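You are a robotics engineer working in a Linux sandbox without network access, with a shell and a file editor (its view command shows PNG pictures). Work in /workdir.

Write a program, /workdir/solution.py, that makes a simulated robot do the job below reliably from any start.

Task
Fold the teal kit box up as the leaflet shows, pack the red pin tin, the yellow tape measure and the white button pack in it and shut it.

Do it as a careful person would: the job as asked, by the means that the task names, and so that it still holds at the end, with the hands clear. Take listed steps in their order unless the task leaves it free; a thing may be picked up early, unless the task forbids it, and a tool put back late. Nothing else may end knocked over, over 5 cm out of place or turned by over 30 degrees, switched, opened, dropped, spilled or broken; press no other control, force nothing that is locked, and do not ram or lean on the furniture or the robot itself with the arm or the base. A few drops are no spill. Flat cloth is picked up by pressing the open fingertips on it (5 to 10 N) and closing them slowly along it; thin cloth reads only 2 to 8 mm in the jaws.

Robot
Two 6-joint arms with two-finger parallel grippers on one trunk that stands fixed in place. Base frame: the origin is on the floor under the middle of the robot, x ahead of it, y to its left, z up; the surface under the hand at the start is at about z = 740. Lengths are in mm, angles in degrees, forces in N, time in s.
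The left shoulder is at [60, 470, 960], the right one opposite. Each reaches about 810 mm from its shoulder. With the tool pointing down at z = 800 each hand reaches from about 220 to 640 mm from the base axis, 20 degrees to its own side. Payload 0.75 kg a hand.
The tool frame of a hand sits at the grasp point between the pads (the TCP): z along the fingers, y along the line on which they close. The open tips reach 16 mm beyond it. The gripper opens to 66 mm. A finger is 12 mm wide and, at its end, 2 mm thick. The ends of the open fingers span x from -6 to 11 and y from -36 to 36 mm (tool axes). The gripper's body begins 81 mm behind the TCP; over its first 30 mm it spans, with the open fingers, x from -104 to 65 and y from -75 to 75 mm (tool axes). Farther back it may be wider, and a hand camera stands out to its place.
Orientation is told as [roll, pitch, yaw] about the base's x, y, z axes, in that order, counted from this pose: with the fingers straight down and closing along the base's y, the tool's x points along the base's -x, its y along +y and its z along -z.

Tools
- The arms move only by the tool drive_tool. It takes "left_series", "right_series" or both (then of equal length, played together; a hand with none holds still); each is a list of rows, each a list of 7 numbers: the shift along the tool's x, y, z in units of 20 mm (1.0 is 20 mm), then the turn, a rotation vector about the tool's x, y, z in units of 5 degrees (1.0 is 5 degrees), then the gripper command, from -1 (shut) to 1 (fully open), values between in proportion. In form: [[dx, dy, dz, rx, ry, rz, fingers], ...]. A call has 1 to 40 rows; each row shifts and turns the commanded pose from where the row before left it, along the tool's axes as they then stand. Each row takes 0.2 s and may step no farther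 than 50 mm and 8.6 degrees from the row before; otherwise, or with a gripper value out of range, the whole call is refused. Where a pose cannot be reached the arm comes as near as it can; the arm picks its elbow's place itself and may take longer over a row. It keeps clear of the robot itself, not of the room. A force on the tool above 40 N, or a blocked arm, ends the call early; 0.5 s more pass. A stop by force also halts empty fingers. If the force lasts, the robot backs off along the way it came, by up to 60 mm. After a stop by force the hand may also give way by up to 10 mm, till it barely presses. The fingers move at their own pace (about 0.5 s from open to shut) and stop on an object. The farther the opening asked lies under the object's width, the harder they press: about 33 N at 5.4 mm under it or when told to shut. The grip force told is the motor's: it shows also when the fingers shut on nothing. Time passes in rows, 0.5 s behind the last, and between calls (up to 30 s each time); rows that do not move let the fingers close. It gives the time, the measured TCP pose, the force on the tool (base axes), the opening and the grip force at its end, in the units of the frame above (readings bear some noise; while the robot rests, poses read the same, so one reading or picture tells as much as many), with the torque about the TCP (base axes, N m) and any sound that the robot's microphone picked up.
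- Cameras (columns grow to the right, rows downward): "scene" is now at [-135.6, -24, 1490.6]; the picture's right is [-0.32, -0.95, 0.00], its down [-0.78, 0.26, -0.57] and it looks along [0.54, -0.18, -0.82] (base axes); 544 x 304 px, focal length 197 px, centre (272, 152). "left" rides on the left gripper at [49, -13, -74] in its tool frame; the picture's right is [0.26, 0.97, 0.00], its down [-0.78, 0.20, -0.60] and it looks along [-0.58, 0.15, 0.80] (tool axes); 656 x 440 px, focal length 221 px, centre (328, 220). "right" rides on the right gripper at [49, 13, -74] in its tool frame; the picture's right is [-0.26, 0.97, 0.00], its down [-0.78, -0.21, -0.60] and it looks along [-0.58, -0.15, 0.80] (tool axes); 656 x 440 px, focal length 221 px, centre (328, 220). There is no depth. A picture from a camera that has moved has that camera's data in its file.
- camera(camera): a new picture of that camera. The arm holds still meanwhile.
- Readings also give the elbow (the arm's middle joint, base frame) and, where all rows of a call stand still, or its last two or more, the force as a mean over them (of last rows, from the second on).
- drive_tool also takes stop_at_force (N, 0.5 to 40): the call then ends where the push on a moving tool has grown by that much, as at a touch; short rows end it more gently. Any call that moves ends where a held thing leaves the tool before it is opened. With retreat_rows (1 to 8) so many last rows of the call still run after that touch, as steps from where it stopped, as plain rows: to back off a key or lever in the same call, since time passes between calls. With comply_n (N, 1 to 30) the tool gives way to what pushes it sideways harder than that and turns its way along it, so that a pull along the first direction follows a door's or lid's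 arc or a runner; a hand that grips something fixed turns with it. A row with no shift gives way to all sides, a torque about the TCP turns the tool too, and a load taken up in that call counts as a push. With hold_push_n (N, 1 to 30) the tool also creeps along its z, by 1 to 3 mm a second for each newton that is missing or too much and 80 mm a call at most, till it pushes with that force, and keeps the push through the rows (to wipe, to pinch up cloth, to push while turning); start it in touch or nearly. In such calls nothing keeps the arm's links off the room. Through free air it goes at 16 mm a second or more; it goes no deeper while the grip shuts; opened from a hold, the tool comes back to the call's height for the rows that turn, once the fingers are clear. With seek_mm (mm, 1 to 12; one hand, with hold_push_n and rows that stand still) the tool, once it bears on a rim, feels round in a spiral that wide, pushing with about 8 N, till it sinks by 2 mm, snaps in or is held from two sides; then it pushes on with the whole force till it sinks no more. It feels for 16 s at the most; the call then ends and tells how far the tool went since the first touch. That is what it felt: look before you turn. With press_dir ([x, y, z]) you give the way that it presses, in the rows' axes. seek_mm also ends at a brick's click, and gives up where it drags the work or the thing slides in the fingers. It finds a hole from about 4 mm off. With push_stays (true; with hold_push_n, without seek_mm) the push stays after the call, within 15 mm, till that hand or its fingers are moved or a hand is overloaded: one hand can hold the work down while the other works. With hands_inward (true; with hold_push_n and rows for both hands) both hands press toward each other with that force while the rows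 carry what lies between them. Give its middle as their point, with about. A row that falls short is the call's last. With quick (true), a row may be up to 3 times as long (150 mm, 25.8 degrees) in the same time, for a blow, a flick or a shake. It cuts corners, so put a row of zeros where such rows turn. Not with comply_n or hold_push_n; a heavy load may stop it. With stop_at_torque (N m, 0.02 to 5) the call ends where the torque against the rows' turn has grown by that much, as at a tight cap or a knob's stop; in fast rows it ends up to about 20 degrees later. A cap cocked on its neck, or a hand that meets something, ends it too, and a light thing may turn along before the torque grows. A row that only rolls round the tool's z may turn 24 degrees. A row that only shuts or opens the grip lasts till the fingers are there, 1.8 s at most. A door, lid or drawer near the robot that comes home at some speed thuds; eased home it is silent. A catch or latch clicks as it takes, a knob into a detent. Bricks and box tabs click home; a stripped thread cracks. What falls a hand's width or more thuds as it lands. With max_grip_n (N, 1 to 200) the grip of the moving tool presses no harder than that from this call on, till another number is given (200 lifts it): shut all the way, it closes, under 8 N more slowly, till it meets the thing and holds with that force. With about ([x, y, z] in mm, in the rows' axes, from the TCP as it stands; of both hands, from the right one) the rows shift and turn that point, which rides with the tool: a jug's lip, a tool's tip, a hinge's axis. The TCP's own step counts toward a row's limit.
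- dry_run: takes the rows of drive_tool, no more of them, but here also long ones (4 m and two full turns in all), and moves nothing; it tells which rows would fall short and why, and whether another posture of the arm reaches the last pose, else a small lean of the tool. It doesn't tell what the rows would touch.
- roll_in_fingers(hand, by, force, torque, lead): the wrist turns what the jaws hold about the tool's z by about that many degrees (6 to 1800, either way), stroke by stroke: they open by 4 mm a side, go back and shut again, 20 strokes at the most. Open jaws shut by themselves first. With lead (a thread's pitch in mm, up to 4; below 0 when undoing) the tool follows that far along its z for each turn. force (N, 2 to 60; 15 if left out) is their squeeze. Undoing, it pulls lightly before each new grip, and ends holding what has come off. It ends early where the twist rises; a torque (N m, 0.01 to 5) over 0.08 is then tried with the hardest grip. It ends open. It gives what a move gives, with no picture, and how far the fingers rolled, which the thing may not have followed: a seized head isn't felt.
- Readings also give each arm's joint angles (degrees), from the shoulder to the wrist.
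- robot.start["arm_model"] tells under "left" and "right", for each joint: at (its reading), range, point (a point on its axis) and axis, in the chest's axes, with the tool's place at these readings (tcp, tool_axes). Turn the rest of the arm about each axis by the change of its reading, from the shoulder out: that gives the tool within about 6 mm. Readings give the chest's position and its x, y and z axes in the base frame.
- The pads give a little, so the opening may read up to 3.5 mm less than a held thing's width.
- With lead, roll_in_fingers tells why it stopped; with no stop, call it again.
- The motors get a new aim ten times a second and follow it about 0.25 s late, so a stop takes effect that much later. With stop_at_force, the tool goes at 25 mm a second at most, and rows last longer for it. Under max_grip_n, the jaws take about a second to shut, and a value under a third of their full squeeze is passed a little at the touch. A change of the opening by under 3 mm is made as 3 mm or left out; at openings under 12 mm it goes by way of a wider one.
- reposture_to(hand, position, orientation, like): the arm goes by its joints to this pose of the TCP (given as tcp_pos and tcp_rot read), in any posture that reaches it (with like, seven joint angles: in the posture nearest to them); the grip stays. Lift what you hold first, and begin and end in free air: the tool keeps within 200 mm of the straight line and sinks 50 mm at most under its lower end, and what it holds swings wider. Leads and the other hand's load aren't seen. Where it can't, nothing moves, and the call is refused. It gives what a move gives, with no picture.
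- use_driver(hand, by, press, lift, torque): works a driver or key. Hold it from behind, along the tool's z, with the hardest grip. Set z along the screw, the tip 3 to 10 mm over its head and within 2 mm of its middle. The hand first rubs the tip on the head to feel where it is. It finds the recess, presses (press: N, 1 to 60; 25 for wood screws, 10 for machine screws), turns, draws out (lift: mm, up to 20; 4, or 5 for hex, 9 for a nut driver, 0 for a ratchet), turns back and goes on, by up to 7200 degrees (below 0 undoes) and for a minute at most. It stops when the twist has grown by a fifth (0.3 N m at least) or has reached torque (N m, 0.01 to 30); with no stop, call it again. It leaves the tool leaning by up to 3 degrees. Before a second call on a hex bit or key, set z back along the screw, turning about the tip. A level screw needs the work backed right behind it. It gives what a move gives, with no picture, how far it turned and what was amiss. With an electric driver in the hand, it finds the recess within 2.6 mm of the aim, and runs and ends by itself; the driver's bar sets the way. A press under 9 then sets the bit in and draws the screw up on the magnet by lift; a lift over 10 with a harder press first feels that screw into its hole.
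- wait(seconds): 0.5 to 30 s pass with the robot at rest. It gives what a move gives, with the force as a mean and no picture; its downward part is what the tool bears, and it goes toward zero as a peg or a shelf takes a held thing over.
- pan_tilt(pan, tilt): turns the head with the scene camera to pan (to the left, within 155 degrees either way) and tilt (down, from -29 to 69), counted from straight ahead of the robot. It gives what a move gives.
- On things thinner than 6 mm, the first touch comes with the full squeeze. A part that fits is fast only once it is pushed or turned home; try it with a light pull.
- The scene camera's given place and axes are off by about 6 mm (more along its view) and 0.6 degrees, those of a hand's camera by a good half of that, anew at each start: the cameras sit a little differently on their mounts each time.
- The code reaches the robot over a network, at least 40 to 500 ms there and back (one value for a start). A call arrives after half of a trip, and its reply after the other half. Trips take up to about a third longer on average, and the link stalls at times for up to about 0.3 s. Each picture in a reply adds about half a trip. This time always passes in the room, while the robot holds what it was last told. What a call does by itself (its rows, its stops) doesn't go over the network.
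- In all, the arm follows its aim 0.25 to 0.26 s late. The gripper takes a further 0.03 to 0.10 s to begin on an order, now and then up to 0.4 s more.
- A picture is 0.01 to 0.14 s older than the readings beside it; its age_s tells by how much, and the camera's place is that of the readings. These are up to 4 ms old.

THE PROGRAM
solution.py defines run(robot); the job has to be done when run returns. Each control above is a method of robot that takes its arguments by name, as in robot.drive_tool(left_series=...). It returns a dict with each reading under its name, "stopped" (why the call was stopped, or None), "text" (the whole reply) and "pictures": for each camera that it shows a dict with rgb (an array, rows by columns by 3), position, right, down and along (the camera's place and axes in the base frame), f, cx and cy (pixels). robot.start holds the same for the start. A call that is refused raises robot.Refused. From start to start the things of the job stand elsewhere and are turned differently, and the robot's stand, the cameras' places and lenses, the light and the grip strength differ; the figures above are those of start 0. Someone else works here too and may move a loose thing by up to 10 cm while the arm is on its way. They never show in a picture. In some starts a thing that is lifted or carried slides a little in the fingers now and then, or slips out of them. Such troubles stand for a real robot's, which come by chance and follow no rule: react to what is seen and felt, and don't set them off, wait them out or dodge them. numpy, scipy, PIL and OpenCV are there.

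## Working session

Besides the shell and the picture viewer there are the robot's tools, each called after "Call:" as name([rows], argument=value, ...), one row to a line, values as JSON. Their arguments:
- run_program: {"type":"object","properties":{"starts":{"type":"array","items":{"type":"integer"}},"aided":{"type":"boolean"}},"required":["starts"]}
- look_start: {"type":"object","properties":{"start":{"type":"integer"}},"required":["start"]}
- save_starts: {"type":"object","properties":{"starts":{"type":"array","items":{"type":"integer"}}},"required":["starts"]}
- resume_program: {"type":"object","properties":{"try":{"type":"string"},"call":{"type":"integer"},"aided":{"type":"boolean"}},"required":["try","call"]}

Start 0 reads:
t: 0.0
left_tcp_pos: [341.4, 90.0, 1005.0]
left_tcp_rot: [1.0, 0.8, -0.2]
left_contact_force: [-0.2, -0.1, 0.1]
left_wrist_torque: [0.03, -0.02, 0.0]
left_opening: 65.9
left_gripper_force: 0.0
left_joint angles: [53.5, 24.2, 0.0, 66.6, 0.1, 90.5, 53.2]
left_elbow: [166.0, 327.0, 1209.0]
right_tcp_pos: [346.6, -233.6, 1025.9]
right_tcp_rot: [-0.6, 0.7, 0.2]
right_contact_force: [0.2, 0.2, 1.2]
right_wrist_torque: [-0.02, 0.02, 0.0]
right_opening: 65.9
right_gripper_force: 0.1
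right_joint angles: [39.6, 3.3, 0.0, 92.6, 0.0, 85.1, 39.4]
right_elbow: [119.0, -421.0, 1255.9]
chest position: [-0.1, -0.0, 959.9]
chest axes: [[1.0, 0.0, 0.0], [0.0, 1.0, 0.0], [0.0, 0.0, 1.0]]
head pan, tilt: [-18.7, 55.2]
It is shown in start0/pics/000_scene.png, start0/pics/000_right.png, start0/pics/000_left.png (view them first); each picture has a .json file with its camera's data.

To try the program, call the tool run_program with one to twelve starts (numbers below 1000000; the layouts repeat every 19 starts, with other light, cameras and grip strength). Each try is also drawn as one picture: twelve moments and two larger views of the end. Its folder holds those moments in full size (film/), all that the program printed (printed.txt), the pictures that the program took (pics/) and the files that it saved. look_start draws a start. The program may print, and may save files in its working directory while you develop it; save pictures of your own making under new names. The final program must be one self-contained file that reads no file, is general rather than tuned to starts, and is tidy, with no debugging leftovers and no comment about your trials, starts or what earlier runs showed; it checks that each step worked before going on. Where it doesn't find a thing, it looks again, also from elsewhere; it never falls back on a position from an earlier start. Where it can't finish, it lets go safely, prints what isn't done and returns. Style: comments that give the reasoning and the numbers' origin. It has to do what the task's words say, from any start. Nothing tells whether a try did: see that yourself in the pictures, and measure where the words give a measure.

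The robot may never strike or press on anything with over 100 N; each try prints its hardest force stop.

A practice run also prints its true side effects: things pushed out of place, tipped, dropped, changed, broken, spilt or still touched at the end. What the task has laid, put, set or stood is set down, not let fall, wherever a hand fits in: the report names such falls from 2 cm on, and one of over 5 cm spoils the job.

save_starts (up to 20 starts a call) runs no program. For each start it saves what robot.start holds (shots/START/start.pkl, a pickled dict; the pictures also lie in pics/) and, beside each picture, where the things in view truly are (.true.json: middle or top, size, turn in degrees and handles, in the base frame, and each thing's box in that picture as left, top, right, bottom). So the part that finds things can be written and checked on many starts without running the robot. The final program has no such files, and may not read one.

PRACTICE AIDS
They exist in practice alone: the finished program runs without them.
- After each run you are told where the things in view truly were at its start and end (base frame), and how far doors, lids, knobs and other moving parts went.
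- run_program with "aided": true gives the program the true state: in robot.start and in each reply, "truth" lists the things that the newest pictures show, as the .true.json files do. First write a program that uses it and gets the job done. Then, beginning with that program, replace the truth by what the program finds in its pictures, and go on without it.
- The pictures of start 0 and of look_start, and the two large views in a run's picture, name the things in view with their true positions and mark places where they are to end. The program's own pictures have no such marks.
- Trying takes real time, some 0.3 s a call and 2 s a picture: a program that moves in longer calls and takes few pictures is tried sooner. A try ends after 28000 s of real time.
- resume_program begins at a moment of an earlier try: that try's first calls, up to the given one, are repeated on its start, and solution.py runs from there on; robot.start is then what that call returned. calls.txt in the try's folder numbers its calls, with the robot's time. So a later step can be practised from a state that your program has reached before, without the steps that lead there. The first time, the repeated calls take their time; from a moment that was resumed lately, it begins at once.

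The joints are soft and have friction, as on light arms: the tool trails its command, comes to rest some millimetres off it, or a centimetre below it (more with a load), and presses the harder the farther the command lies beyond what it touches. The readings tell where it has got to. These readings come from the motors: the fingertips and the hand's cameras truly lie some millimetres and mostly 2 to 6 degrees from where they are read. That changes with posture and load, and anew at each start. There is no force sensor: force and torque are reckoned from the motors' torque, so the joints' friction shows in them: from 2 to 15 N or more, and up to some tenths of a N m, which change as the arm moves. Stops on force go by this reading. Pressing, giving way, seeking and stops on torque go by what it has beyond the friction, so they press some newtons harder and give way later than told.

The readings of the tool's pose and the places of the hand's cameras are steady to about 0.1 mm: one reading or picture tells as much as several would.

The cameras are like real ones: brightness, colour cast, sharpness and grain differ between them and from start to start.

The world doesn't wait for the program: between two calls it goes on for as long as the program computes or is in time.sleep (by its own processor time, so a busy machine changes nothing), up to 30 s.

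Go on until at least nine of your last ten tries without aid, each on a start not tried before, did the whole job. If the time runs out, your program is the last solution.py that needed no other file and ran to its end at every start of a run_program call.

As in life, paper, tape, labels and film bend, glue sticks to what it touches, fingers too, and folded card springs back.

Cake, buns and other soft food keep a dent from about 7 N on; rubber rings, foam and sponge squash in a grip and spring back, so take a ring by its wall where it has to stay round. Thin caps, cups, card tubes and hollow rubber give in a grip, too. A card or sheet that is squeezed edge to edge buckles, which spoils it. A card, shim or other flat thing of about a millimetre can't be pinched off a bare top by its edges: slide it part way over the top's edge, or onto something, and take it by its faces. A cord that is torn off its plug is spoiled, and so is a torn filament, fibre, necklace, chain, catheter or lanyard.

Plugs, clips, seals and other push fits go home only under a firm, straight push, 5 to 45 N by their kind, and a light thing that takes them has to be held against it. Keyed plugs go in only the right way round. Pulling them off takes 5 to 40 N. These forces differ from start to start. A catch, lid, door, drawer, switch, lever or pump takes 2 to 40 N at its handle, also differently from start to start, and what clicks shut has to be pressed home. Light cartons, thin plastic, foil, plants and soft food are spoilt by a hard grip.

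```bash
cd /workdir; ls -laR . | head -50; cat start0/pics/*.json; nproc; free -g; python3 -c "import cv2, numpy, scipy; print(cv2.__version__, numpy.__version__, scipy.__version__)"
```

```text
.:
total 16
drwxr-xr-x  4 agent agent 4096 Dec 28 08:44 .
drwxr-xr-x 22 root  root  4096 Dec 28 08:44 ..
drwxr-xr-x  2 agent agent 4096 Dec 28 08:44 pics
drwxr-xr-x  3 agent agent 4096 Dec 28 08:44 start0

./pics:
total 8
drwxr-xr-x 2 agent agent 4096 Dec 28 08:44 .
drwxr-xr-x 4 agent agent 4096 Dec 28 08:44 ..

./start0:
total 12
drwxr-xr-x 3 agent agent 4096 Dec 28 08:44 .
drwxr-xr-x 4 agent agent 4096 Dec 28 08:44 ..
drwxr-xr-x 2 agent agent 4096 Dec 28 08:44 pics

./start0/pics:
total 1028
drwxr-xr-x 2 agent agent   4096 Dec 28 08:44 .
drwxr-xr-x 3 agent agent   4096 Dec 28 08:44 ..
-rw-r--r-- 1 agent agent    193 Jan  1  1970 000_left.json
-rw-r--r-- 1 agent agent 439733 Jan  1  1970 000_left.png
-rw-r--r-- 1 agent agent    198 Jan  1  1970 000_right.json
-rw-r--r-- 1 agent agent 333947 Jan  1  1970 000_right.png
-rw-r--r-- 1 agent agent    198 Jan  1  1970 000_scene.json
-rw-r--r-- 1 agent agent 253562 Jan  1  1970 000_scene.png
{"position": [293.8, 77.0, 1079.3], "right": [-0.252, 0.9675, 0.0229], "down": [0.7853, 0.1907, 0.589], "along": [0.5654, 0.1663, -0.8078], "f": 220.6, "cx": 328.0, "cy": 220.0, "age_s": 0.036}{"position": [299.0, -219.5, 1099.8], "right": [0.2528, 0.9674, -0.0114], "down": [0.7835, -0.1978, 0.5889], "along": [0.5675, -0.1579, -0.808], "f": 220.6, "cx": 328.0, "cy": 220.0, "age_s": 0.026}{"position": [-135.6, -24.0, 1490.6], "right": [-0.3198, -0.9475, 0.0], "down": [-0.7776, 0.2625, -0.5714], "along": [0.5414, -0.1827, -0.8207], "f": 196.6, "cx": 272.0, "cy": 152.0, "age_s": 0.038}2
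               total        used        free      shared  buff/cache   available
Mem:               3           0           3           0           0           3
Swap:              0           0           0
4.12.0 2.3.5 1.16.1
```

View /workdir/start0/pics/000_scene.png

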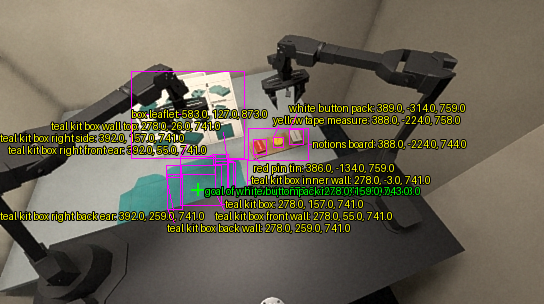

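View /workdir/start0/pics/000_right.png

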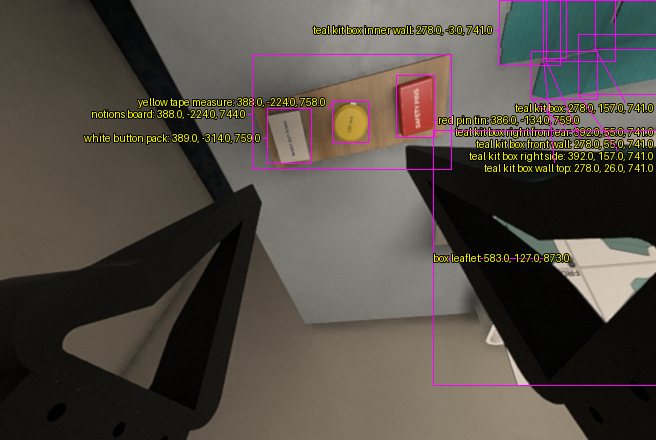

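View /workdir/start0/pics/000_left.png

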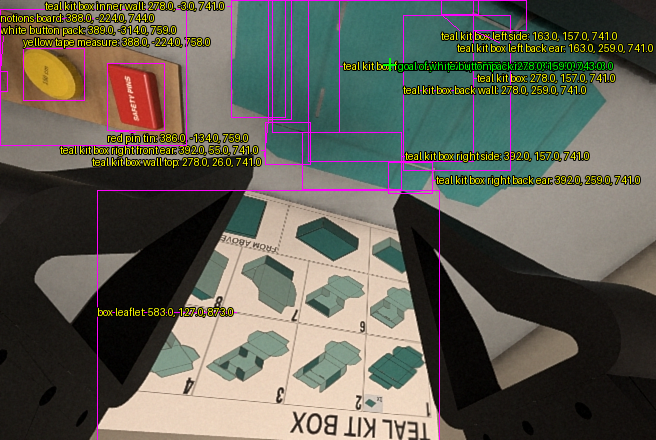

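Call:
save_starts(starts=[0,1,2,3,4,5,6,7,8,9,10,11,12,13,14,15,16,17,18])

```text
shots/0: start.pkl, pics/000_scene.true.json, pics/000_right.true.json, pics/000_left.true.json
shots/1: start.pkl, pics/000_scene.true.json, pics/000_right.true.json, pics/000_left.true.json
shots/2: start.pkl, pics/000_scene.true.json, pics/000_right.true.json, pics/000_left.true.json
shots/3: start.pkl, pics/000_scene.true.json, pics/000_right.true.json, pics/000_left.true.json
shots/4: start.pkl, pics/000_scene.true.json, pics/000_right.true.json, pics/000_left.true.json
shots/5: start.pkl, pics/000_scene.true.json, pics/000_right.true.json, pics/000_left.true.json
shots/6: start.pkl, pics/000_scene.true.json, pics/000_right.true.json, pics/000_left.true.json
shots/7: start.pkl, pics/000_scene.true.json, pics/000_right.true.json, pics/000_left.true.json
shots/8: start.pkl, pics/000_scene.true.json, pics/000_right.true.json, pics/000_left.true.json
shots/9: start.pkl, pics/000_scene.true.json, pics/000_right.true.json, pics/000_left.true.json
shots/10: start.pkl, pics/000_scene.true.json, pics/000_right.true.json, pics/000_left.true.json
shots/11: start.pkl, pics/000_scene.true.json, pics/000_right.true.json, pics/000_left.true.json
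shots/12: start.pkl, pics/000_scene.true.json, pics/000_right.true.json, pics/000_left.true.json
shots/13: start.pkl, pics/000_scene.true.json, pics/000_right.true.json, pics/000_left.true.json
shots/14: start.pkl, pics/000_scene.true.json, pics/000_right.true.json, pics/000_left.true.json
shots/15: start.pkl, pics/000_scene.true.json, pics/000_right.true.json, pics/000_left.true.json
shots/16: start.pkl, pics/000_scene.true.json, pics/000_right.true.json, pics/000_left.true.json
shots/17: start.pkl, pics/000_scene.true.json, pics/000_right.true.json, pics/000_left.true.json
shots/18: start.pkl, pics/000_scene.true.json, pics/000_right.true.json, pics/000_left.true.json
```

Call:
look_start(start=1)

```text
t: 0.0
left_tcp_pos: [374.0, 185.9, 968.4]
left_tcp_rot: [0.9, 1.0, -0.2]
left_contact_force: [-0.6, 0.1, -0.4]
left_wrist_torque: [-0.06, -0.02, -0.01]
left_opening: 66.1
left_gripper_force: 0.1
left_joint angles: [42.1, 15.0, 0.0, 87.7, 0.1, 78.6, 41.9]
left_elbow: [160.9, 379.0, 1234.1]
right_tcp_pos: [381.3, -167.7, 981.0]
right_tcp_rot: [-0.9, 1.0, 0.2]
right_contact_force: [0.2, -0.4, 0.3]
right_wrist_torque: [0.02, -0.01, 0.02]
right_opening: 66.1
right_gripper_force: 0.0
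right_joint angles: [43.2, 18.0, 0.0, 80.9, 0.0, 82.5, 42.9]
right_elbow: [169.0, -368.0, 1226.9]
chest position: [0.1, -0.0, 960.0]
chest axes: [[1.0, -0.0004, 0.0], [0.0004, 1.0, 0.0], [0.0, 0.0, 1.0]]
pictures: runs/002_start1/pics/000_scene.png, runs/002_start1/pics/000_right.png, runs/002_start1/pics/000_left.png
```

```bash
cd /workdir; ls shots/0 shots/0/pics; for c in scene left right; do echo $c; python3 -c "
import json
d=json.load(open('shots/0/pics/000_$c.true.json'))
print(type(d))
for k in (d if isinstance(d,list) else d.items()): print(k)
"; done; python3 -c "
import pickle
d=pickle.load(open('shots/0/start.pkl','rb'))
for k,v in d.items():
    if k!='pictures': print(k, ':', v)
"
```

```text
shots/0:
pics
start.pkl

shots/0/pics:
000_left.json
000_left.png
000_left.true.json
000_right.json
000_right.png
000_right.true.json
000_scene.json
000_scene.png
000_scene.true.json
scene
<class 'dict'>
('time_s', 0.0)
('things', [{'name': 'teal kit box', 'centre': [278.0, 157.0, 741.0], 'size': [178.0, 153.0, 3.0], 'yaw': 0.0, 'tilt': 0, 'foot_top_z': [740.0, 743.0], 'box': [180, 165, 221, 205]}, {'name': 'red pin tin', 'centre': [386.0, -134.0, 759.0], 'size': [66.0, 44.0, 20.0], 'yaw': -176.0, 'tilt': 0, 'foot_top_z': [749.0, 769.0], 'box': [253, 139, 266, 154]}, {'name': 'teal kit box inside', 'top': [278.0, 159.0, 743.0], 'size': [151.0, 116.0], 'yaw': 0.0}, {'name': 'yellow tape measure', 'centre': [388.0, -224.0, 758.0], 'size': [50.0, 50.0, 19.0], 'yaw': 161.0, 'tilt': 0, 'foot_top_z': [749.0, 768.0], 'box': [273, 137, 283, 147]}, {'name': 'white button pack', 'centre': [389.0, -314.0, 759.0], 'size': [70.0, 46.0, 21.0], 'yaw': 177.0, 'tilt': 0, 'foot_top_z': [749.0, 770.0], 'box': [289, 129, 303, 144]}, {'name': 'teal kit box right front ear', 'centre': [392.0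, 55.0, 741.0], 'handles': [[388.0, 32.0, 741.0]], 'moves': 'turns', 'axis': [-1.0, 0.0, 0.0], 'pivot': [393.0, 84.0, 741.0], 'now': -0.0, 'shut_open': [90.0, 0.0], 'box': [213, 154, 228, 164]}, {'name': 'teal kit box front wall', 'centre': [278.0, 55.0, 741.0], 'moves': 'turns', 'axis': [-1.0, 0.0, 0.0], 'pivot': [278.0, 80.0, 741.0], 'now': -0.0, 'shut_open': [90.0, 0.0], 'box': [215, 161, 233, 193]}, {'name': 'teal kit box right side', 'centre': [392.0, 157.0, 741.0], 'moves': 'turns', 'axis': [0.0, -1.0, 0.0], 'pivot': [367.0, 157.0, 741.0], 'now': 0.0, 'shut_open': [90.0, 0.0], 'box': [180, 156, 215, 174]}, {'name': 'teal kit box wall top', 'centre': [278.0, 26.0, 741.0], 'moves': 'turns', 'axis': [-1.0, 0.0, 0.0], 'pivot': [278.0, 29.0, 741.0], 'now': -0.0, 'shut_open': [90.0, 0.0], 'box': [227, 162, 235, 190]}, {'name': 'notions board', 'centre': [388.0, -224.0, 744.0], 'size': [100.0, 270.0, 9.0], 'yaw': -179.0, 'tilt': 0, 'foot_top_z': [740.0, 749.0], 'box': [248, 128, 308, 160]}, {'name': 'teal kit box inner wall', 'centre': [278.0, -3.0, 741.0], 'handles': [[278.0, -20.0, 741.0]], 'moves': 'turns', 'axis': [-1.0, 0.0, 0.0], 'pivot': [278.0, 23.0, 741.0], 'now': -0.0, 'shut_open': [90.0, 0.0], 'box': [228, 159, 247, 189]}, {'name': 'box leaflet', 'centre': [583.0, 127.0, 873.0], 'size': [420.0, 193.0, 265.0], 'yaw': -91.0, 'tilt': 0, 'foot_top_z': [740.0, 1005.0], 'box': [131, 71, 244, 158]}, {'name': 'teal kit box right back ear', 'centre': [392.0, 259.0, 741.0], 'handles': [[388.0, 281.0, 741.0]], 'moves': 'turns', 'axis': [1.0, 0.0, 0.0], 'pivot': [393.0, 230.0, 741.0], 'now': 0.0, 'shut_open': [90.0, 0.0], 'box': [166, 165, 181, 177]}, {'name': 'teal kit box back wall', 'centre': [278.0, 259.0, 741.0], 'moves': 'turns', 'axis': [1.0, 0.0, 0.0], 'pivot': [278.0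, 234.0, 741.0], 'now': -0.0, 'shut_open': [90.0, 0.0], 'box': [167, 174, 182, 209]}, {'name': 'teal kit box left side', 'centre': [163.0, 157.0, 741.0], 'moves': 'turns', 'axis': [0.0, 1.0, 0.0], 'pivot': [189.0, 157.0, 741.0], 'now': 0.0, 'shut_open': [90.0, 0.0]}, {'name': 'teal kit box left back ear', 'centre': [163.0, 259.0, 741.0], 'handles': [[173.0, 280.0, 741.0]], 'moves': 'turns', 'axis': [1.0, 0.0, 0.0], 'pivot': [162.0, 230.0, 741.0], 'now': 0.0, 'shut_open': [90.0, 0.0]}])
left
<class 'dict'>
('time_s', 0.0)
('things', [{'name': 'teal kit box', 'centre': [278.0, 157.0, 741.0], 'size': [178.0, 153.0, 3.0], 'yaw': 0.0, 'tilt': 0, 'foot_top_z': [740.0, 743.0], 'box': [308, 0, 473, 161]}, {'name': 'red pin tin', 'centre': [386.0, -134.0, 759.0], 'size': [66.0, 44.0, 20.0], 'yaw': -176.0, 'tilt': 0, 'foot_top_z': [749.0, 769.0], 'box': [107, 63, 164, 130]}, {'name': 'teal kit box inside', 'top': [278.0, 159.0, 743.0], 'size': [151.0, 116.0], 'yaw': 0.0}, {'name': 'yellow tape measure', 'centre': [388.0, -224.0, 758.0], 'size': [50.0, 50.0, 19.0], 'yaw': 161.0, 'tilt': 0, 'foot_top_z': [749.0, 768.0], 'box': [23, 48, 84, 100]}, {'name': 'white button pack', 'centre': [389.0, -314.0, 759.0], 'size': [70.0, 46.0, 21.0], 'yaw': 177.0, 'tilt': 0, 'foot_top_z': [749.0, 770.0], 'box': [0, 71, 7, 91]}, {'name': 'teal kit box right front ear', 'centre': [392.0, 55.0, 741.0], 'handles': [[388.0, 32.0, 741.0]], 'moves': 'turns', 'axis': [-1.0, 0.0, 0.0], 'pivot': [393.0, 84.0, 741.0], 'now': -0.0, 'shut_open': [90.0, 0.0], 'box': [265, 122, 310, 164]}, {'name': 'teal kit box front wall', 'centre': [278.0, 55.0, 741.0], 'moves': 'turns', 'axis': [-1.0, 0.0, 0.0], 'pivot': [278.0, 80.0, 741.0], 'now': -0.0, 'shut_open': [90.0, 0.0], 'box': [272, 0, 339, 132]}, {'name': 'teal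 kit box right side', 'centre': [392.0, 157.0, 741.0], 'moves': 'turns', 'axis': [0.0, -1.0, 0.0], 'pivot': [367.0, 157.0, 741.0], 'now': 0.0, 'shut_open': [90.0, 0.0], 'box': [302, 132, 401, 189]}, {'name': 'teal kit box wall top', 'centre': [278.0, 26.0, 741.0], 'moves': 'turns', 'axis': [-1.0, 0.0, 0.0], 'pivot': [278.0, 29.0, 741.0], 'now': -0.0, 'shut_open': [90.0, 0.0], 'box': [268, 0, 291, 119]}, {'name': 'notions board', 'centre': [388.0, -224.0, 744.0], 'size': [100.0, 270.0, 9.0], 'yaw': -179.0, 'tilt': 0, 'foot_top_z': [740.0, 749.0], 'box': [0, 9, 186, 145]}, {'name': 'teal kit box inner wall', 'centre': [278.0, -3.0, 741.0], 'handles': [[278.0, -20.0, 741.0]], 'moves': 'turns', 'axis': [-1.0, 0.0, 0.0], 'pivot': [278.0, 23.0, 741.0], 'now': -0.0, 'shut_open': [90.0, 0.0], 'box': [231, 0, 285, 117]}, {'name': 'box leaflet', 'centre': [583.0, 127.0, 873.0], 'size': [420.0, 193.0, 265.0], 'yaw': -91.0, 'tilt': 0, 'foot_top_z': [740.0, 1005.0], 'box': [97, 190, 439, 440]}, {'name': 'teal kit box right back ear', 'centre': [392.0, 259.0, 741.0], 'handles': [[388.0, 281.0, 741.0]], 'moves': 'turns', 'axis': [1.0, 0.0, 0.0], 'pivot': [393.0, 230.0, 741.0], 'now': 0.0, 'shut_open': [90.0, 0.0], 'box': [388, 162, 432, 193]}, {'name': 'teal kit box back wall', 'centre': [278.0, 259.0, 741.0], 'moves': 'turns', 'axis': [1.0, 0.0, 0.0], 'pivot': [278.0, 234.0, 741.0], 'now': -0.0, 'shut_open': [90.0, 0.0], 'box': [403, 15, 510, 170]}, {'name': 'teal kit box left side', 'centre': [163.0, 157.0, 741.0], 'moves': 'turns', 'axis': [0.0, 1.0, 0.0], 'pivot': [189.0, 157.0, 741.0], 'now': 0.0, 'shut_open': [90.0, 0.0], 'box': [441, 0, 478, 14]}, {'name': 'teal kit box left back ear', 'centre': [163.0, 259.0, 741.0], 'handles': [[173.0, 280.0, 741.0]], 'moves': 'turns', 'axis':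 [1.0, 0.0, 0.0], 'pivot': [162.0, 230.0, 741.0], 'now': 0.0, 'shut_open': [90.0, 0.0], 'box': [473, 0, 526, 30]}])
right
<class 'dict'>
('time_s', 0.0)
('things', [{'name': 'teal kit box', 'centre': [278.0, 157.0, 741.0], 'size': [178.0, 153.0, 3.0], 'yaw': 0.0, 'tilt': 0, 'foot_top_z': [740.0, 743.0], 'box': [595, 0, 656, 49]}, {'name': 'red pin tin', 'centre': [386.0, -134.0, 759.0], 'size': [66.0, 44.0, 20.0], 'yaw': -176.0, 'tilt': 0, 'foot_top_z': [749.0, 769.0], 'box': [396, 75, 434, 137]}, {'name': 'teal kit box inside', 'top': [278.0, 159.0, 743.0], 'size': [151.0, 116.0], 'yaw': 0.0}, {'name': 'yellow tape measure', 'centre': [388.0, -224.0, 758.0], 'size': [50.0, 50.0, 19.0], 'yaw': 161.0, 'tilt': 0, 'foot_top_z': [749.0, 768.0], 'box': [332, 101, 368, 142]}, {'name': 'white button pack', 'centre': [389.0, -314.0, 759.0], 'size': [70.0, 46.0, 21.0], 'yaw': 177.0, 'tilt': 0, 'foot_top_z': [749.0, 770.0], 'box': [267, 108, 311, 163]}, {'name': 'teal kit box right front ear', 'centre': [392.0, 55.0, 741.0], 'handles': [[388.0, 32.0, 741.0]], 'moves': 'turns', 'axis': [-1.0, 0.0, 0.0], 'pivot': [393.0, 84.0, 741.0], 'now': -0.0, 'shut_open': [90.0, 0.0], 'box': [531, 51, 597, 99]}, {'name': 'teal kit box front wall', 'centre': [278.0, 55.0, 741.0], 'moves': 'turns', 'axis': [-1.0, 0.0, 0.0], 'pivot': [278.0, 80.0, 741.0], 'now': -0.0, 'shut_open': [90.0, 0.0], 'box': [546, 0, 615, 61]}, {'name': 'teal kit box right side', 'centre': [392.0, 157.0, 741.0], 'moves': 'turns', 'axis': [0.0, -1.0, 0.0], 'pivot': [367.0, 157.0, 741.0], 'now': 0.0, 'shut_open': [90.0, 0.0], 'box': [578, 34, 656, 94]}, {'name': 'teal kit box wall top', 'centre': [278.0, 26.0, 741.0], 'moves': 'turns', 'axis': [-1.0, 0.0, 0.0], 'pivot': [278.0, 29.0, 741.0], 'now': -0.0, 'shut_open': [90.0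, 0.0], 'box': [543, 0, 566, 58]}, {'name': 'notions board', 'centre': [388.0, -224.0, 744.0], 'size': [100.0, 270.0, 9.0], 'yaw': -179.0, 'tilt': 0, 'foot_top_z': [740.0, 749.0], 'box': [252, 54, 451, 169]}, {'name': 'teal kit box inner wall', 'centre': [278.0, -3.0, 741.0], 'handles': [[278.0, -20.0, 741.0]], 'moves': 'turns', 'axis': [-1.0, 0.0, 0.0], 'pivot': [278.0, 23.0, 741.0], 'now': -0.0, 'shut_open': [90.0, 0.0], 'box': [499, 0, 560, 65]}, {'name': 'box leaflet', 'centre': [583.0, 127.0, 873.0], 'size': [420.0, 193.0, 265.0], 'yaw': -91.0, 'tilt': 0, 'foot_top_z': [740.0, 1005.0], 'box': [433, 130, 656, 385]}, {'name': 'teal kit box right back ear', 'centre': [392.0, 259.0, 741.0], 'handles': [[388.0, 281.0, 741.0]], 'moves': 'turns', 'axis': [1.0, 0.0, 0.0], 'pivot': [393.0, 230.0, 741.0], 'now': 0.0, 'shut_open': [90.0, 0.0]}, {'name': 'teal kit box back wall', 'centre': [278.0, 259.0, 741.0], 'moves': 'turns', 'axis': [1.0, 0.0, 0.0], 'pivot': [278.0, 234.0, 741.0], 'now': -0.0, 'shut_open': [90.0, 0.0]}, {'name': 'teal kit box left side', 'centre': [163.0, 157.0, 741.0], 'moves': 'turns', 'axis': [0.0, 1.0, 0.0], 'pivot': [189.0, 157.0, 741.0], 'now': 0.0, 'shut_open': [90.0, 0.0]}, {'name': 'teal kit box left back ear', 'centre': [163.0, 259.0, 741.0], 'handles': [[173.0, 280.0, 741.0]], 'moves': 'turns', 'axis': [1.0, 0.0, 0.0], 'pivot': [162.0, 230.0, 741.0], 'now': 0.0, 'shut_open': [90.0, 0.0]}])
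stopped : None
text : t: 0.0
left_tcp_pos: [341.4, 90.0, 1005.0]
left_tcp_rot: [1.0, 0.8, -0.2]
left_contact_force: [-0.2, -0.1, 0.1]
left_wrist_torque: [0.03, -0.02, 0.0]
left_opening: 65.9
left_gripper_force: 0.0
left_joint angles: [53.5, 24.2, 0.0, 66.6, 0.1, 90.5, 53.2]
left_elbow: [166.0, 327.0, 1209.0]
right_tcp_pos: [346.6, -233.6, 1025.9]
right_tcp_rot: [-0.6, 0.7, 0.2]
right_contact_force: [0.2, 0.2, 1.2]
right_wrist_torque: [-0.02, 0.02, 0.0]
right_opening: 65.9
right_gripper_force: 0.1
right_joint angles: [39.6, 3.3, 0.0, 92.6, 0.0, 85.1, 39.4]
right_elbow: [119.0, -421.0, 1255.9]
chest position: [-0.1, -0.0, 959.9]
chest axes: [[1.0, 0.0, 0.0], [0.0, 1.0, 0.0], [0.0, 0.0, 1.0]]
head pan, tilt: [-18.7, 55.2]
t : 0.0
left_tcp_pos : [341.4, 90.0, 1005.0]
left_tcp_rot : [1.0, 0.8, -0.2]
left_contact_force : [-0.2, -0.1, 0.1]
left_wrist_torque : [0.03, -0.02, 0.0]
left_opening : 65.9
left_gripper_force : 0.0
left_joint angles : [53.5, 24.2, 0.0, 66.6, 0.1, 90.5, 53.2]
left_elbow : [166.0, 327.0, 1209.0]
right_tcp_pos : [346.6, -233.6, 1025.9]
right_tcp_rot : [-0.6, 0.7, 0.2]
right_contact_force : [0.2, 0.2, 1.2]
right_wrist_torque : [-0.02, 0.02, 0.0]
right_opening : 65.9
right_gripper_force : 0.1
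right_joint angles : [39.6, 3.3, 0.0, 92.6, 0.0, 85.1, 39.4]
right_elbow : [119.0, -421.0, 1255.9]
chest position : [-0.1, -0.0, 959.9]
chest axes : [[1.0, 0.0, 0.0], [0.0, 1.0, 0.0], [0.0, 0.0, 1.0]]
head pan, tilt : [-18.7, 55.2]
arm_model : {'left': {'at': [53.45, 24.23, 0.01, 66.65, 0.11, 90.46, 53.16], 'range': [[-175.0, 175.0], [-104.0, 70.0], [0.0, 0.0], [2.0, 178.0], [-175.0, 175.0], [-105.0, 126.0], [-175.0, 175.0]], 'point': [[60.0, 470.0, -48.0], [60.0, 470.0, 0.0], [60.0, 470.0, 0.0], [165.7, 327.5, 249.1], [284.7, 166.8, 246.1], [344.3, 86.5, 244.6], [342.7, 88.3, 139.8]], 'axis': [[0.0, 0.0, -1.0], [0.8034, 0.5955, 0.0], [0.0, 0.0, 0.0], [0.8034, 0.5955, 0.0], [-0.5954, 0.8033, 0.0153], [0.8034, 0.5955, -0.0019], [0.0154, -0.0176, 0.9997]], 'slides': [False, False, False, False, False, False, False], 'tcp': [341.3, 90.0, 44.9], 'tool_axes': [[-0.9999, 0.0042, 0.0146], [0.0044, 0.9998, 0.0175], [-0.0146, 0.0176, -0.9997]]}, 'right': {'at': [39.59, 3.27, 0.01, 92.55, -0.03, 85.14, 39.36], 'range': [[-175.0, 175.0], [-104.0, 70.0], [0.0, 0.0], [2.0, 178.0], [-175.0, 175.0], [-105.0, 126.0], [-175.0, 175.0]], 'point': [[60.0, -470.0, -48.1], [60.0, -470.0, 0.0], [60.0, -470.0, 0.0], [119.0, -421.2, 296.1], [272.4, -294.4, 275.8], [349.0, -231.0, 265.7], [347.7, -232.2, 160.9]], 'axis': [[0.0, 0.0, 1.0], [-0.6372, 0.7707, 0.0], [0.0, 0.0, 0.0], [-0.6372, 0.7707, 0.0], [0.7667, 0.6339, -0.1015], [-0.6373, 0.7706, -0.0005], [-0.0127, -0.0112, -0.9999]], 'slides': [False, False, False, False, False, False, False], 'tcp': [346.6, -233.3, 66.0], 'tool_axes': [[-0.9999, -0.0031, 0.0119], [-0.0033, 0.9999, -0.0111], [-0.0119, -0.0112, -0.9999]]}}
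```

```bash
cd /workdir; mkdir -p v; python3 -c "
import cv2, numpy as np
ims=[cv2.imread(f'shots/{i}/pics/000_scene.png') for i in range(19)]
print([im.shape for im in ims])
ims.append(np.zeros_like(ims[0]))
for k in range(2):
    sub=ims[k*10:k*10+10]
    sub+= [np.zeros_like(ims[0])]*(12-len(sub))
    rows=[np.hstack(sub[r*3:r*3+3]) for r in range(4)]
    cv2.imwrite(f'v/scenes{k}.png',np.vstack(rows))
"
```

```text
[(304, 544, 3), (304, 544, 3), (304, 544, 3), (304, 544, 3), (304, 544, 3), (304, 544, 3), (304, 544, 3), (304, 544, 3), (304, 544, 3), (304, 544, 3), (304, 544, 3), (304, 544, 3), (304, 544, 3), (304, 544, 3), (304, 544, 3), (304, 544, 3), (304, 544, 3), (304, 544, 3), (304, 544, 3)]
```

View /workdir/v/scenes0.png

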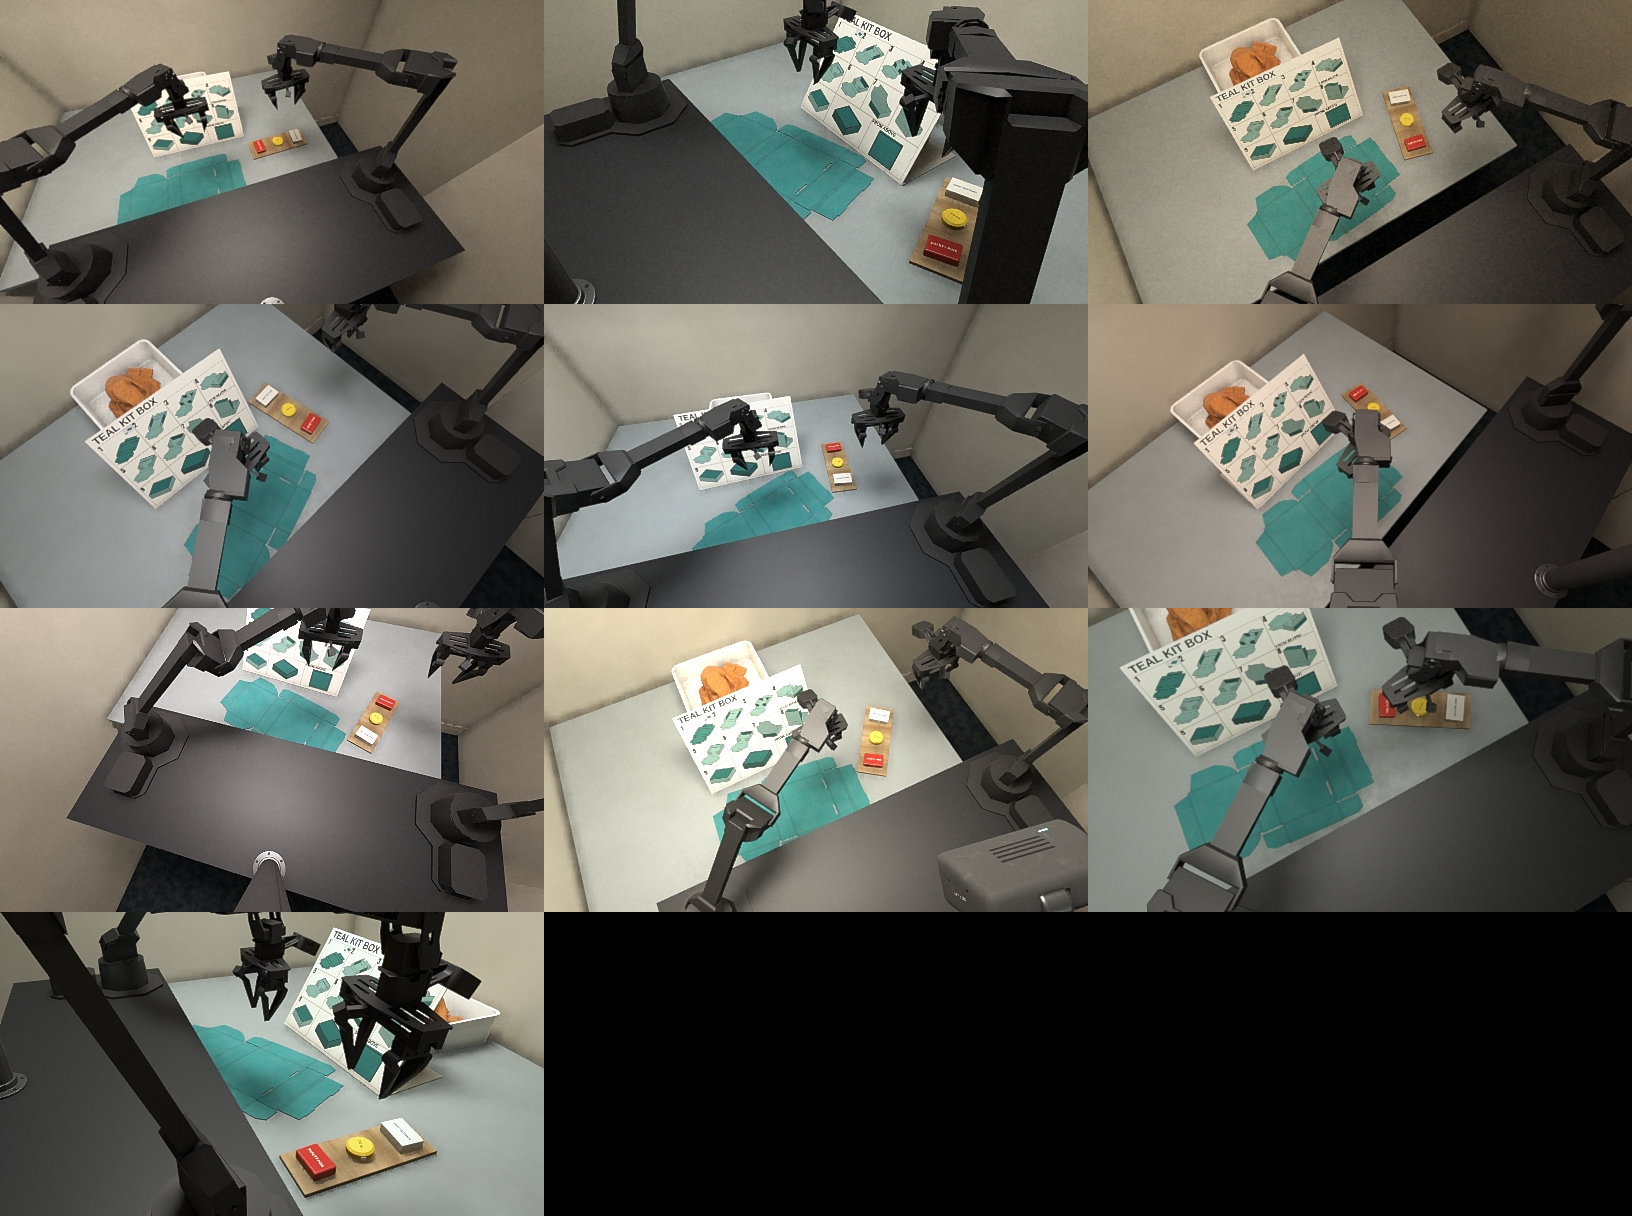

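View /workdir/v/scenes1.png

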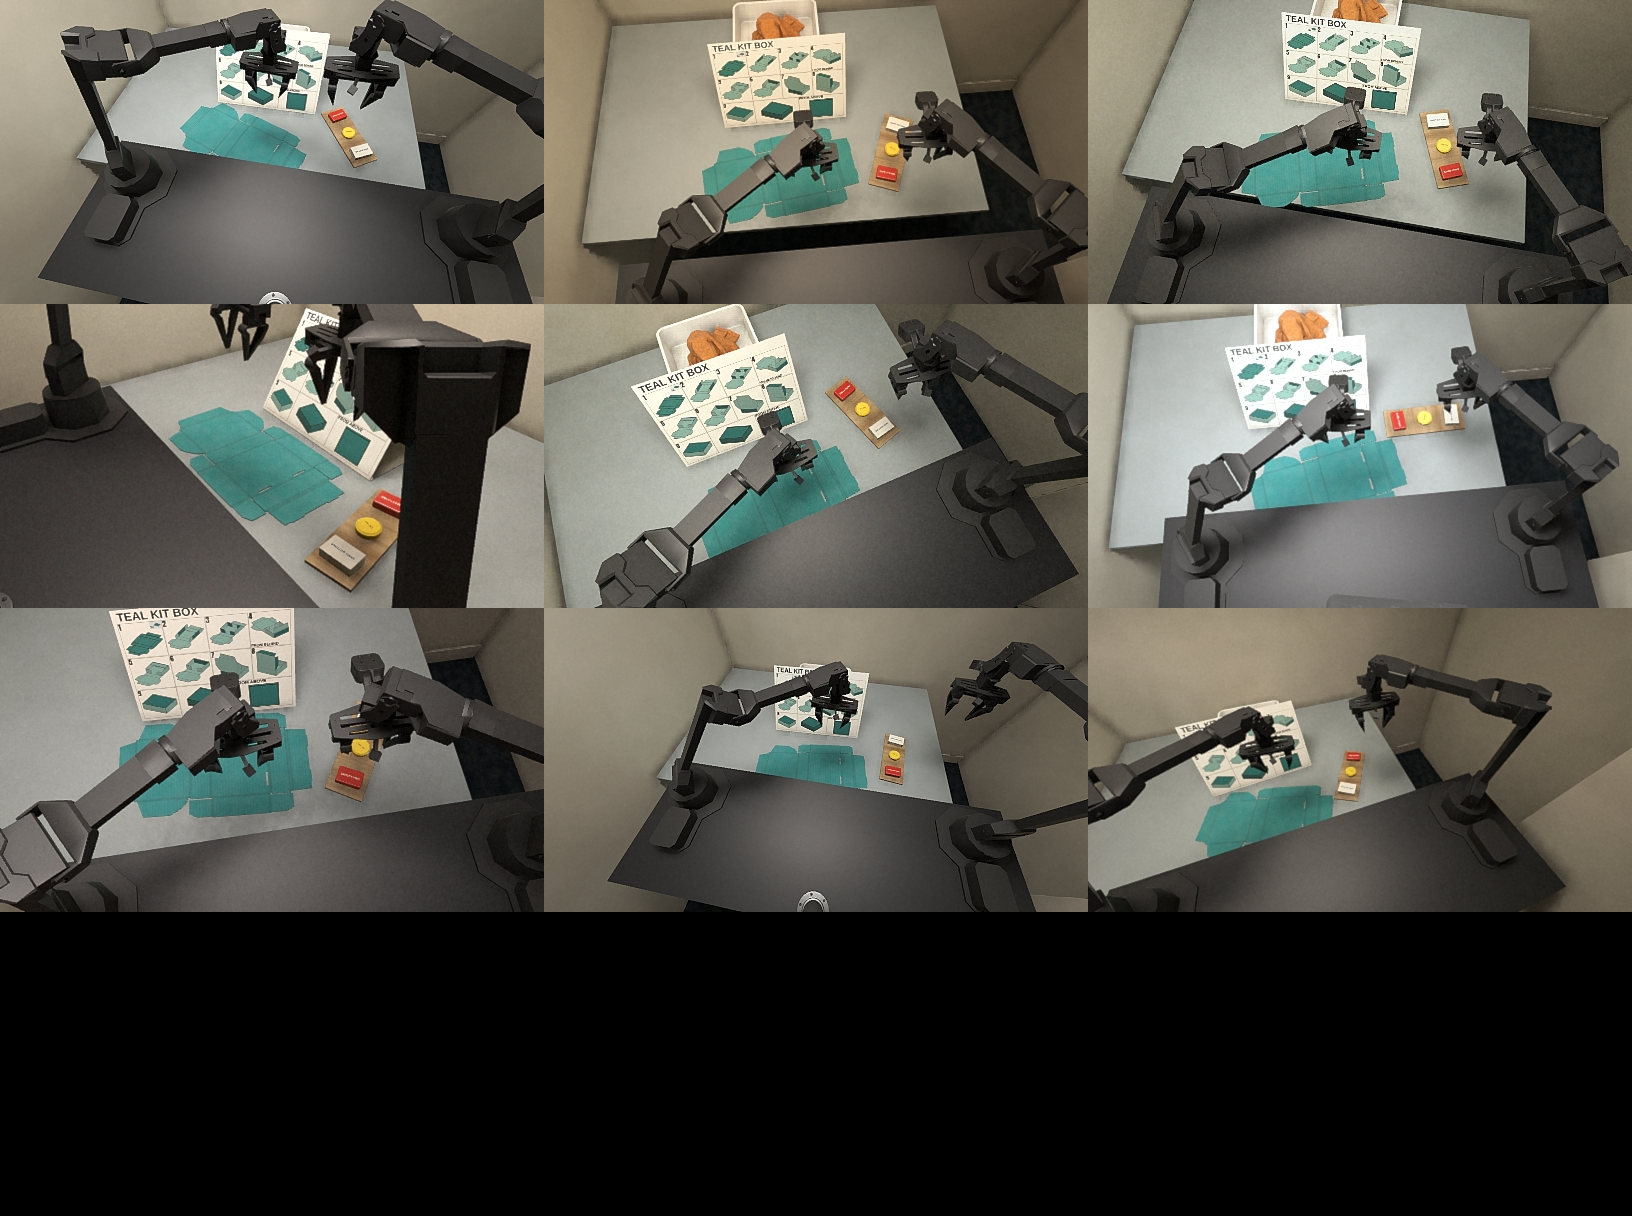

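```bash
cd /workdir; python3 -c "
import json
for i in range(19):
    T={}
    for c in ['scene','left','right']:
        for t in json.load(open(f'shots/{i}/pics/000_{c}.true.json'))['things']: T[t['name']]=t
    print(i, *[f\"{n[:12]} {T[n]['centre']} {T[n]['size']} {T[n]['yaw']};\" for n in ['teal kit box','box leaflet','notions board'] if n in T])
    print('     ', *[f\"{n[:6]} {T[n]['centre']} {T[n]['size']} {T[n]['yaw']};\" for n in ['red pin tin','yellow tape measure','white button pack'] if n in T], [n for n in T if not n.startswith('teal') and n not in ['red pin tin','yellow tape measure','white button pack','box leaflet','notions board']])
"
```

```text
0 teal kit box [278.0, 157.0, 741.0] [178.0, 153.0, 3.0] 0.0; box leaflet [583.0, 127.0, 873.0] [420.0, 193.0, 265.0] -91.0; notions boar [388.0, -224.0, 744.0] [100.0, 270.0, 9.0] -179.0;
      red pi [386.0, -134.0, 759.0] [66.0, 44.0, 20.0] -176.0; yellow [388.0, -224.0, 758.0] [50.0, 50.0, 19.0] 161.0; white  [389.0, -314.0, 759.0] [70.0, 46.0, 21.0] 177.0; []
1 teal kit box [302.0, 161.0, 741.0] [178.0, 153.0, 3.0] 16.0; box leaflet [563.0, 160.0, 873.0] [420.0, 193.0, 265.0] -91.0; notions boar [465.0, -196.0, 744.0] [100.0, 270.0, 9.0] -65.0;
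      red pi [383.0, -234.0, 759.0] [66.0, 44.0, 20.0] -62.0; yellow [465.0, -196.0, 758.0] [50.0, 50.0, 19.0] -85.0; white  [546.0, -157.0, 759.0] [70.0, 46.0, 21.0] -69.0; []
2 teal kit box [453.0, 83.0, 741.0] [178.0, 153.0, 3.0] 5.0;
      red pi [450.0, -206.0, 759.0] [66.0, 44.0, 20.0] -103.0; yellow [537.0, -230.0, 758.0] [50.0, 50.0, 19.0] -126.0; white  [624.0, -255.0, 759.0] [70.0, 46.0, 21.0] -110.0; []
3 teal kit box [343.0, 57.0, 741.0] [178.0, 153.0, 3.0] 18.0; notions boar [481.0, -206.0, 744.0] [100.0, 270.0, 9.0] -80.0;
      red pi [393.0, -222.0, 759.0] [66.0, 44.0, 20.0] -77.0; yellow [481.0, -206.0, 758.0] [50.0, 50.0, 19.0] -100.0; white  [570.0, -191.0, 759.0] [70.0, 46.0, 21.0] -84.0; []
4 teal kit box [300.0, 7.0, 741.0] [178.0, 153.0, 3.0] 25.0; box leaflet [565.0, 112.0, 873.0] [420.0, 193.0, 265.0] -87.0;
      red pi [548.0, -260.0, 759.0] [66.0, 44.0, 20.0] 88.0; yellow [458.0, -253.0, 758.0] [50.0, 50.0, 19.0] 65.0; white  [369.0, -245.0, 759.0] [70.0, 46.0, 21.0] 81.0; []
5 teal kit box [403.0, 144.0, 741.0] [178.0, 153.0, 3.0] -7.0;
      red pi [632.0, -187.0, 759.0] [66.0, 44.0, 20.0] 81.0; yellow [544.0, -169.0, 758.0] [50.0, 50.0, 19.0] 58.0; white  [456.0, -151.0, 759.0] [70.0, 46.0, 21.0] 74.0; []
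6 teal kit box [287.0, 42.0, 741.0] [178.0, 153.0, 3.0] -17.0; box leaflet [580.0, 110.0, 873.0] [420.0, 193.0, 265.0] -94.0; notions boar [397.0, -252.0, 744.0] [100.0, 270.0, 9.0] 72.0;
      red pi [482.0, -280.0, 759.0] [66.0, 44.0, 20.0] 75.0; yellow [397.0, -252.0, 758.0] [50.0, 50.0, 19.0] 52.0; white  [311.0, -224.0, 759.0] [70.0, 46.0, 21.0] 68.0; []
7 teal kit box [293.0, 81.0, 741.0] [178.0, 153.0, 3.0] -5.0; box leaflet [567.0, 159.0, 873.0] [420.0, 193.0, 265.0] -87.0; notions boar [406.0, -228.0, 744.0] [100.0, 270.0, 9.0] -125.0;
      red pi [333.0, -176.0, 759.0] [66.0, 44.0, 20.0] -122.0; yellow [406.0, -228.0, 758.0] [50.0, 50.0, 19.0] -145.0; white  [480.0, -280.0, 759.0] [70.0, 46.0, 21.0] -129.0; []
8 teal kit box [341.0, 162.0, 741.0] [178.0, 153.0, 3.0] -5.0; box leaflet [620.0, 153.0, 873.0] [420.0, 193.0, 265.0] -91.0; notions boar [357.0, -219.0, 744.0] [100.0, 270.0, 9.0] 148.0;
      red pi [404.0, -143.0, 759.0] [66.0, 44.0, 20.0] 151.0; yellow [357.0, -219.0, 758.0] [50.0, 50.0, 19.0] 128.0; white  [310.0, -296.0, 759.0] [70.0, 46.0, 21.0] 144.0; []
9 teal kit box [304.0, 22.0, 741.0] [178.0, 153.0, 3.0] 27.0; notions boar [368.0, -312.0, 744.0] [100.0, 270.0, 9.0] -90.0;
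      red pi [278.0, -313.0, 759.0] [66.0, 44.0, 20.0] -87.0; yellow [368.0, -312.0, 758.0] [50.0, 50.0, 19.0] -110.0; white  [458.0, -311.0, 759.0] [70.0, 46.0, 21.0] -94.0; []
10 teal kit box [273.0, 165.0, 741.0] [178.0, 153.0, 3.0] -20.0; box leaflet [577.0, 161.0, 873.0] [420.0, 193.0, 265.0] -89.0;
      red pi [479.0, -141.0, 759.0] [66.0, 44.0, 20.0] 123.0; yellow [402.0, -186.0, 758.0] [50.0, 50.0, 19.0] 100.0; white  [324.0, -232.0, 759.0] [70.0, 46.0, 21.0] 116.0; []
11 teal kit box [454.0, 84.0, 741.0] [178.0, 153.0, 3.0] 8.0; notions boar [497.0, -230.0, 744.0] [100.0, 270.0, 9.0] -110.0;
      red pi [412.0, -199.0, 759.0] [66.0, 44.0, 20.0] -107.0; yellow [497.0, -230.0, 758.0] [50.0, 50.0, 19.0] -130.0; white  [581.0, -262.0, 759.0] [70.0, 46.0, 21.0] -114.0; []
12 teal kit box [381.0, 90.0, 741.0] [178.0, 153.0, 3.0] 17.0; notions boar [487.0, -237.0, 744.0] [100.0, 270.0, 9.0] -71.0;
      red pi [402.0, -267.0, 759.0] [66.0, 44.0, 20.0] -68.0; yellow [487.0, -237.0, 758.0] [50.0, 50.0, 19.0] -91.0; white  [572.0, -207.0, 759.0] [70.0, 46.0, 21.0] -75.0; []
13 teal kit box [374.0, 157.0, 741.0] [178.0, 153.0, 3.0] 1.0; notions boar [408.0, -142.0, 744.0] [100.0, 270.0, 9.0] 102.0;
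      red pi [496.0, -124.0, 759.0] [66.0, 44.0, 20.0] 105.0; yellow [408.0, -142.0, 758.0] [50.0, 50.0, 19.0] 82.0; white  [320.0, -161.0, 759.0] [70.0, 46.0, 21.0] 98.0; []
14 teal kit box [272.0, -2.0, 741.0] [178.0, 153.0, 3.0] 3.0; notions boar [442.0, -311.0, 744.0] [100.0, 270.0, 9.0] 107.0;
      red pi [528.0, -285.0, 759.0] [66.0, 44.0, 20.0] 110.0; yellow [442.0, -311.0, 758.0] [50.0, 50.0, 19.0] 87.0; white  [356.0, -338.0, 759.0] [70.0, 46.0, 21.0] 103.0; []
15 teal kit box [285.0, 55.0, 741.0] [178.0, 153.0, 3.0] 11.0; notions boar [460.0, -227.0, 744.0] [100.0, 270.0, 9.0] -179.0;
      red pi [458.0, -137.0, 759.0] [66.0, 44.0, 20.0] -176.0; yellow [460.0, -227.0, 758.0] [50.0, 50.0, 19.0] 161.0; white  [462.0, -317.0, 759.0] [70.0, 46.0, 21.0] 177.0; []
16 teal kit box [385.0, 117.0, 741.0] [178.0, 153.0, 3.0] -4.0; notions boar [372.0, -203.0, 744.0] [100.0, 270.0, 9.0] -121.0;
      red pi [295.0, -157.0, 759.0] [66.0, 44.0, 20.0] -118.0; yellow [372.0, -203.0, 758.0] [50.0, 50.0, 19.0] -141.0; white  [449.0, -249.0, 759.0] [70.0, 46.0, 21.0] -125.0; []
17 teal kit box [289.0, 34.0, 741.0] [178.0, 153.0, 3.0] 8.0; box leaflet [583.0, 113.0, 873.0] [420.0, 193.0, 265.0] -88.0; notions boar [410.0, -275.0, 744.0] [100.0, 270.0, 9.0] -97.0;
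      red pi [321.0, -264.0, 759.0] [66.0, 44.0, 20.0] -94.0; yellow [410.0, -275.0, 758.0] [50.0, 50.0, 19.0] -117.0; white  [499.0, -286.0, 759.0] [70.0, 46.0, 21.0] -101.0; []
18 teal kit box [282.0, 136.0, 741.0] [178.0, 153.0, 3.0] -15.0; box leaflet [581.0, 205.0, 873.0] [420.0, 193.0, 265.0] -86.0; notions boar [393.0, -169.0, 744.0] [100.0, 270.0, 9.0] 63.0;
      red pi [473.0, -210.0, 759.0] [66.0, 44.0, 20.0] 66.0; yellow [393.0, -169.0, 758.0] [50.0, 50.0, 19.0] 43.0; white  [313.0, -129.0, 759.0] [70.0, 46.0, 21.0] 59.0; []
```

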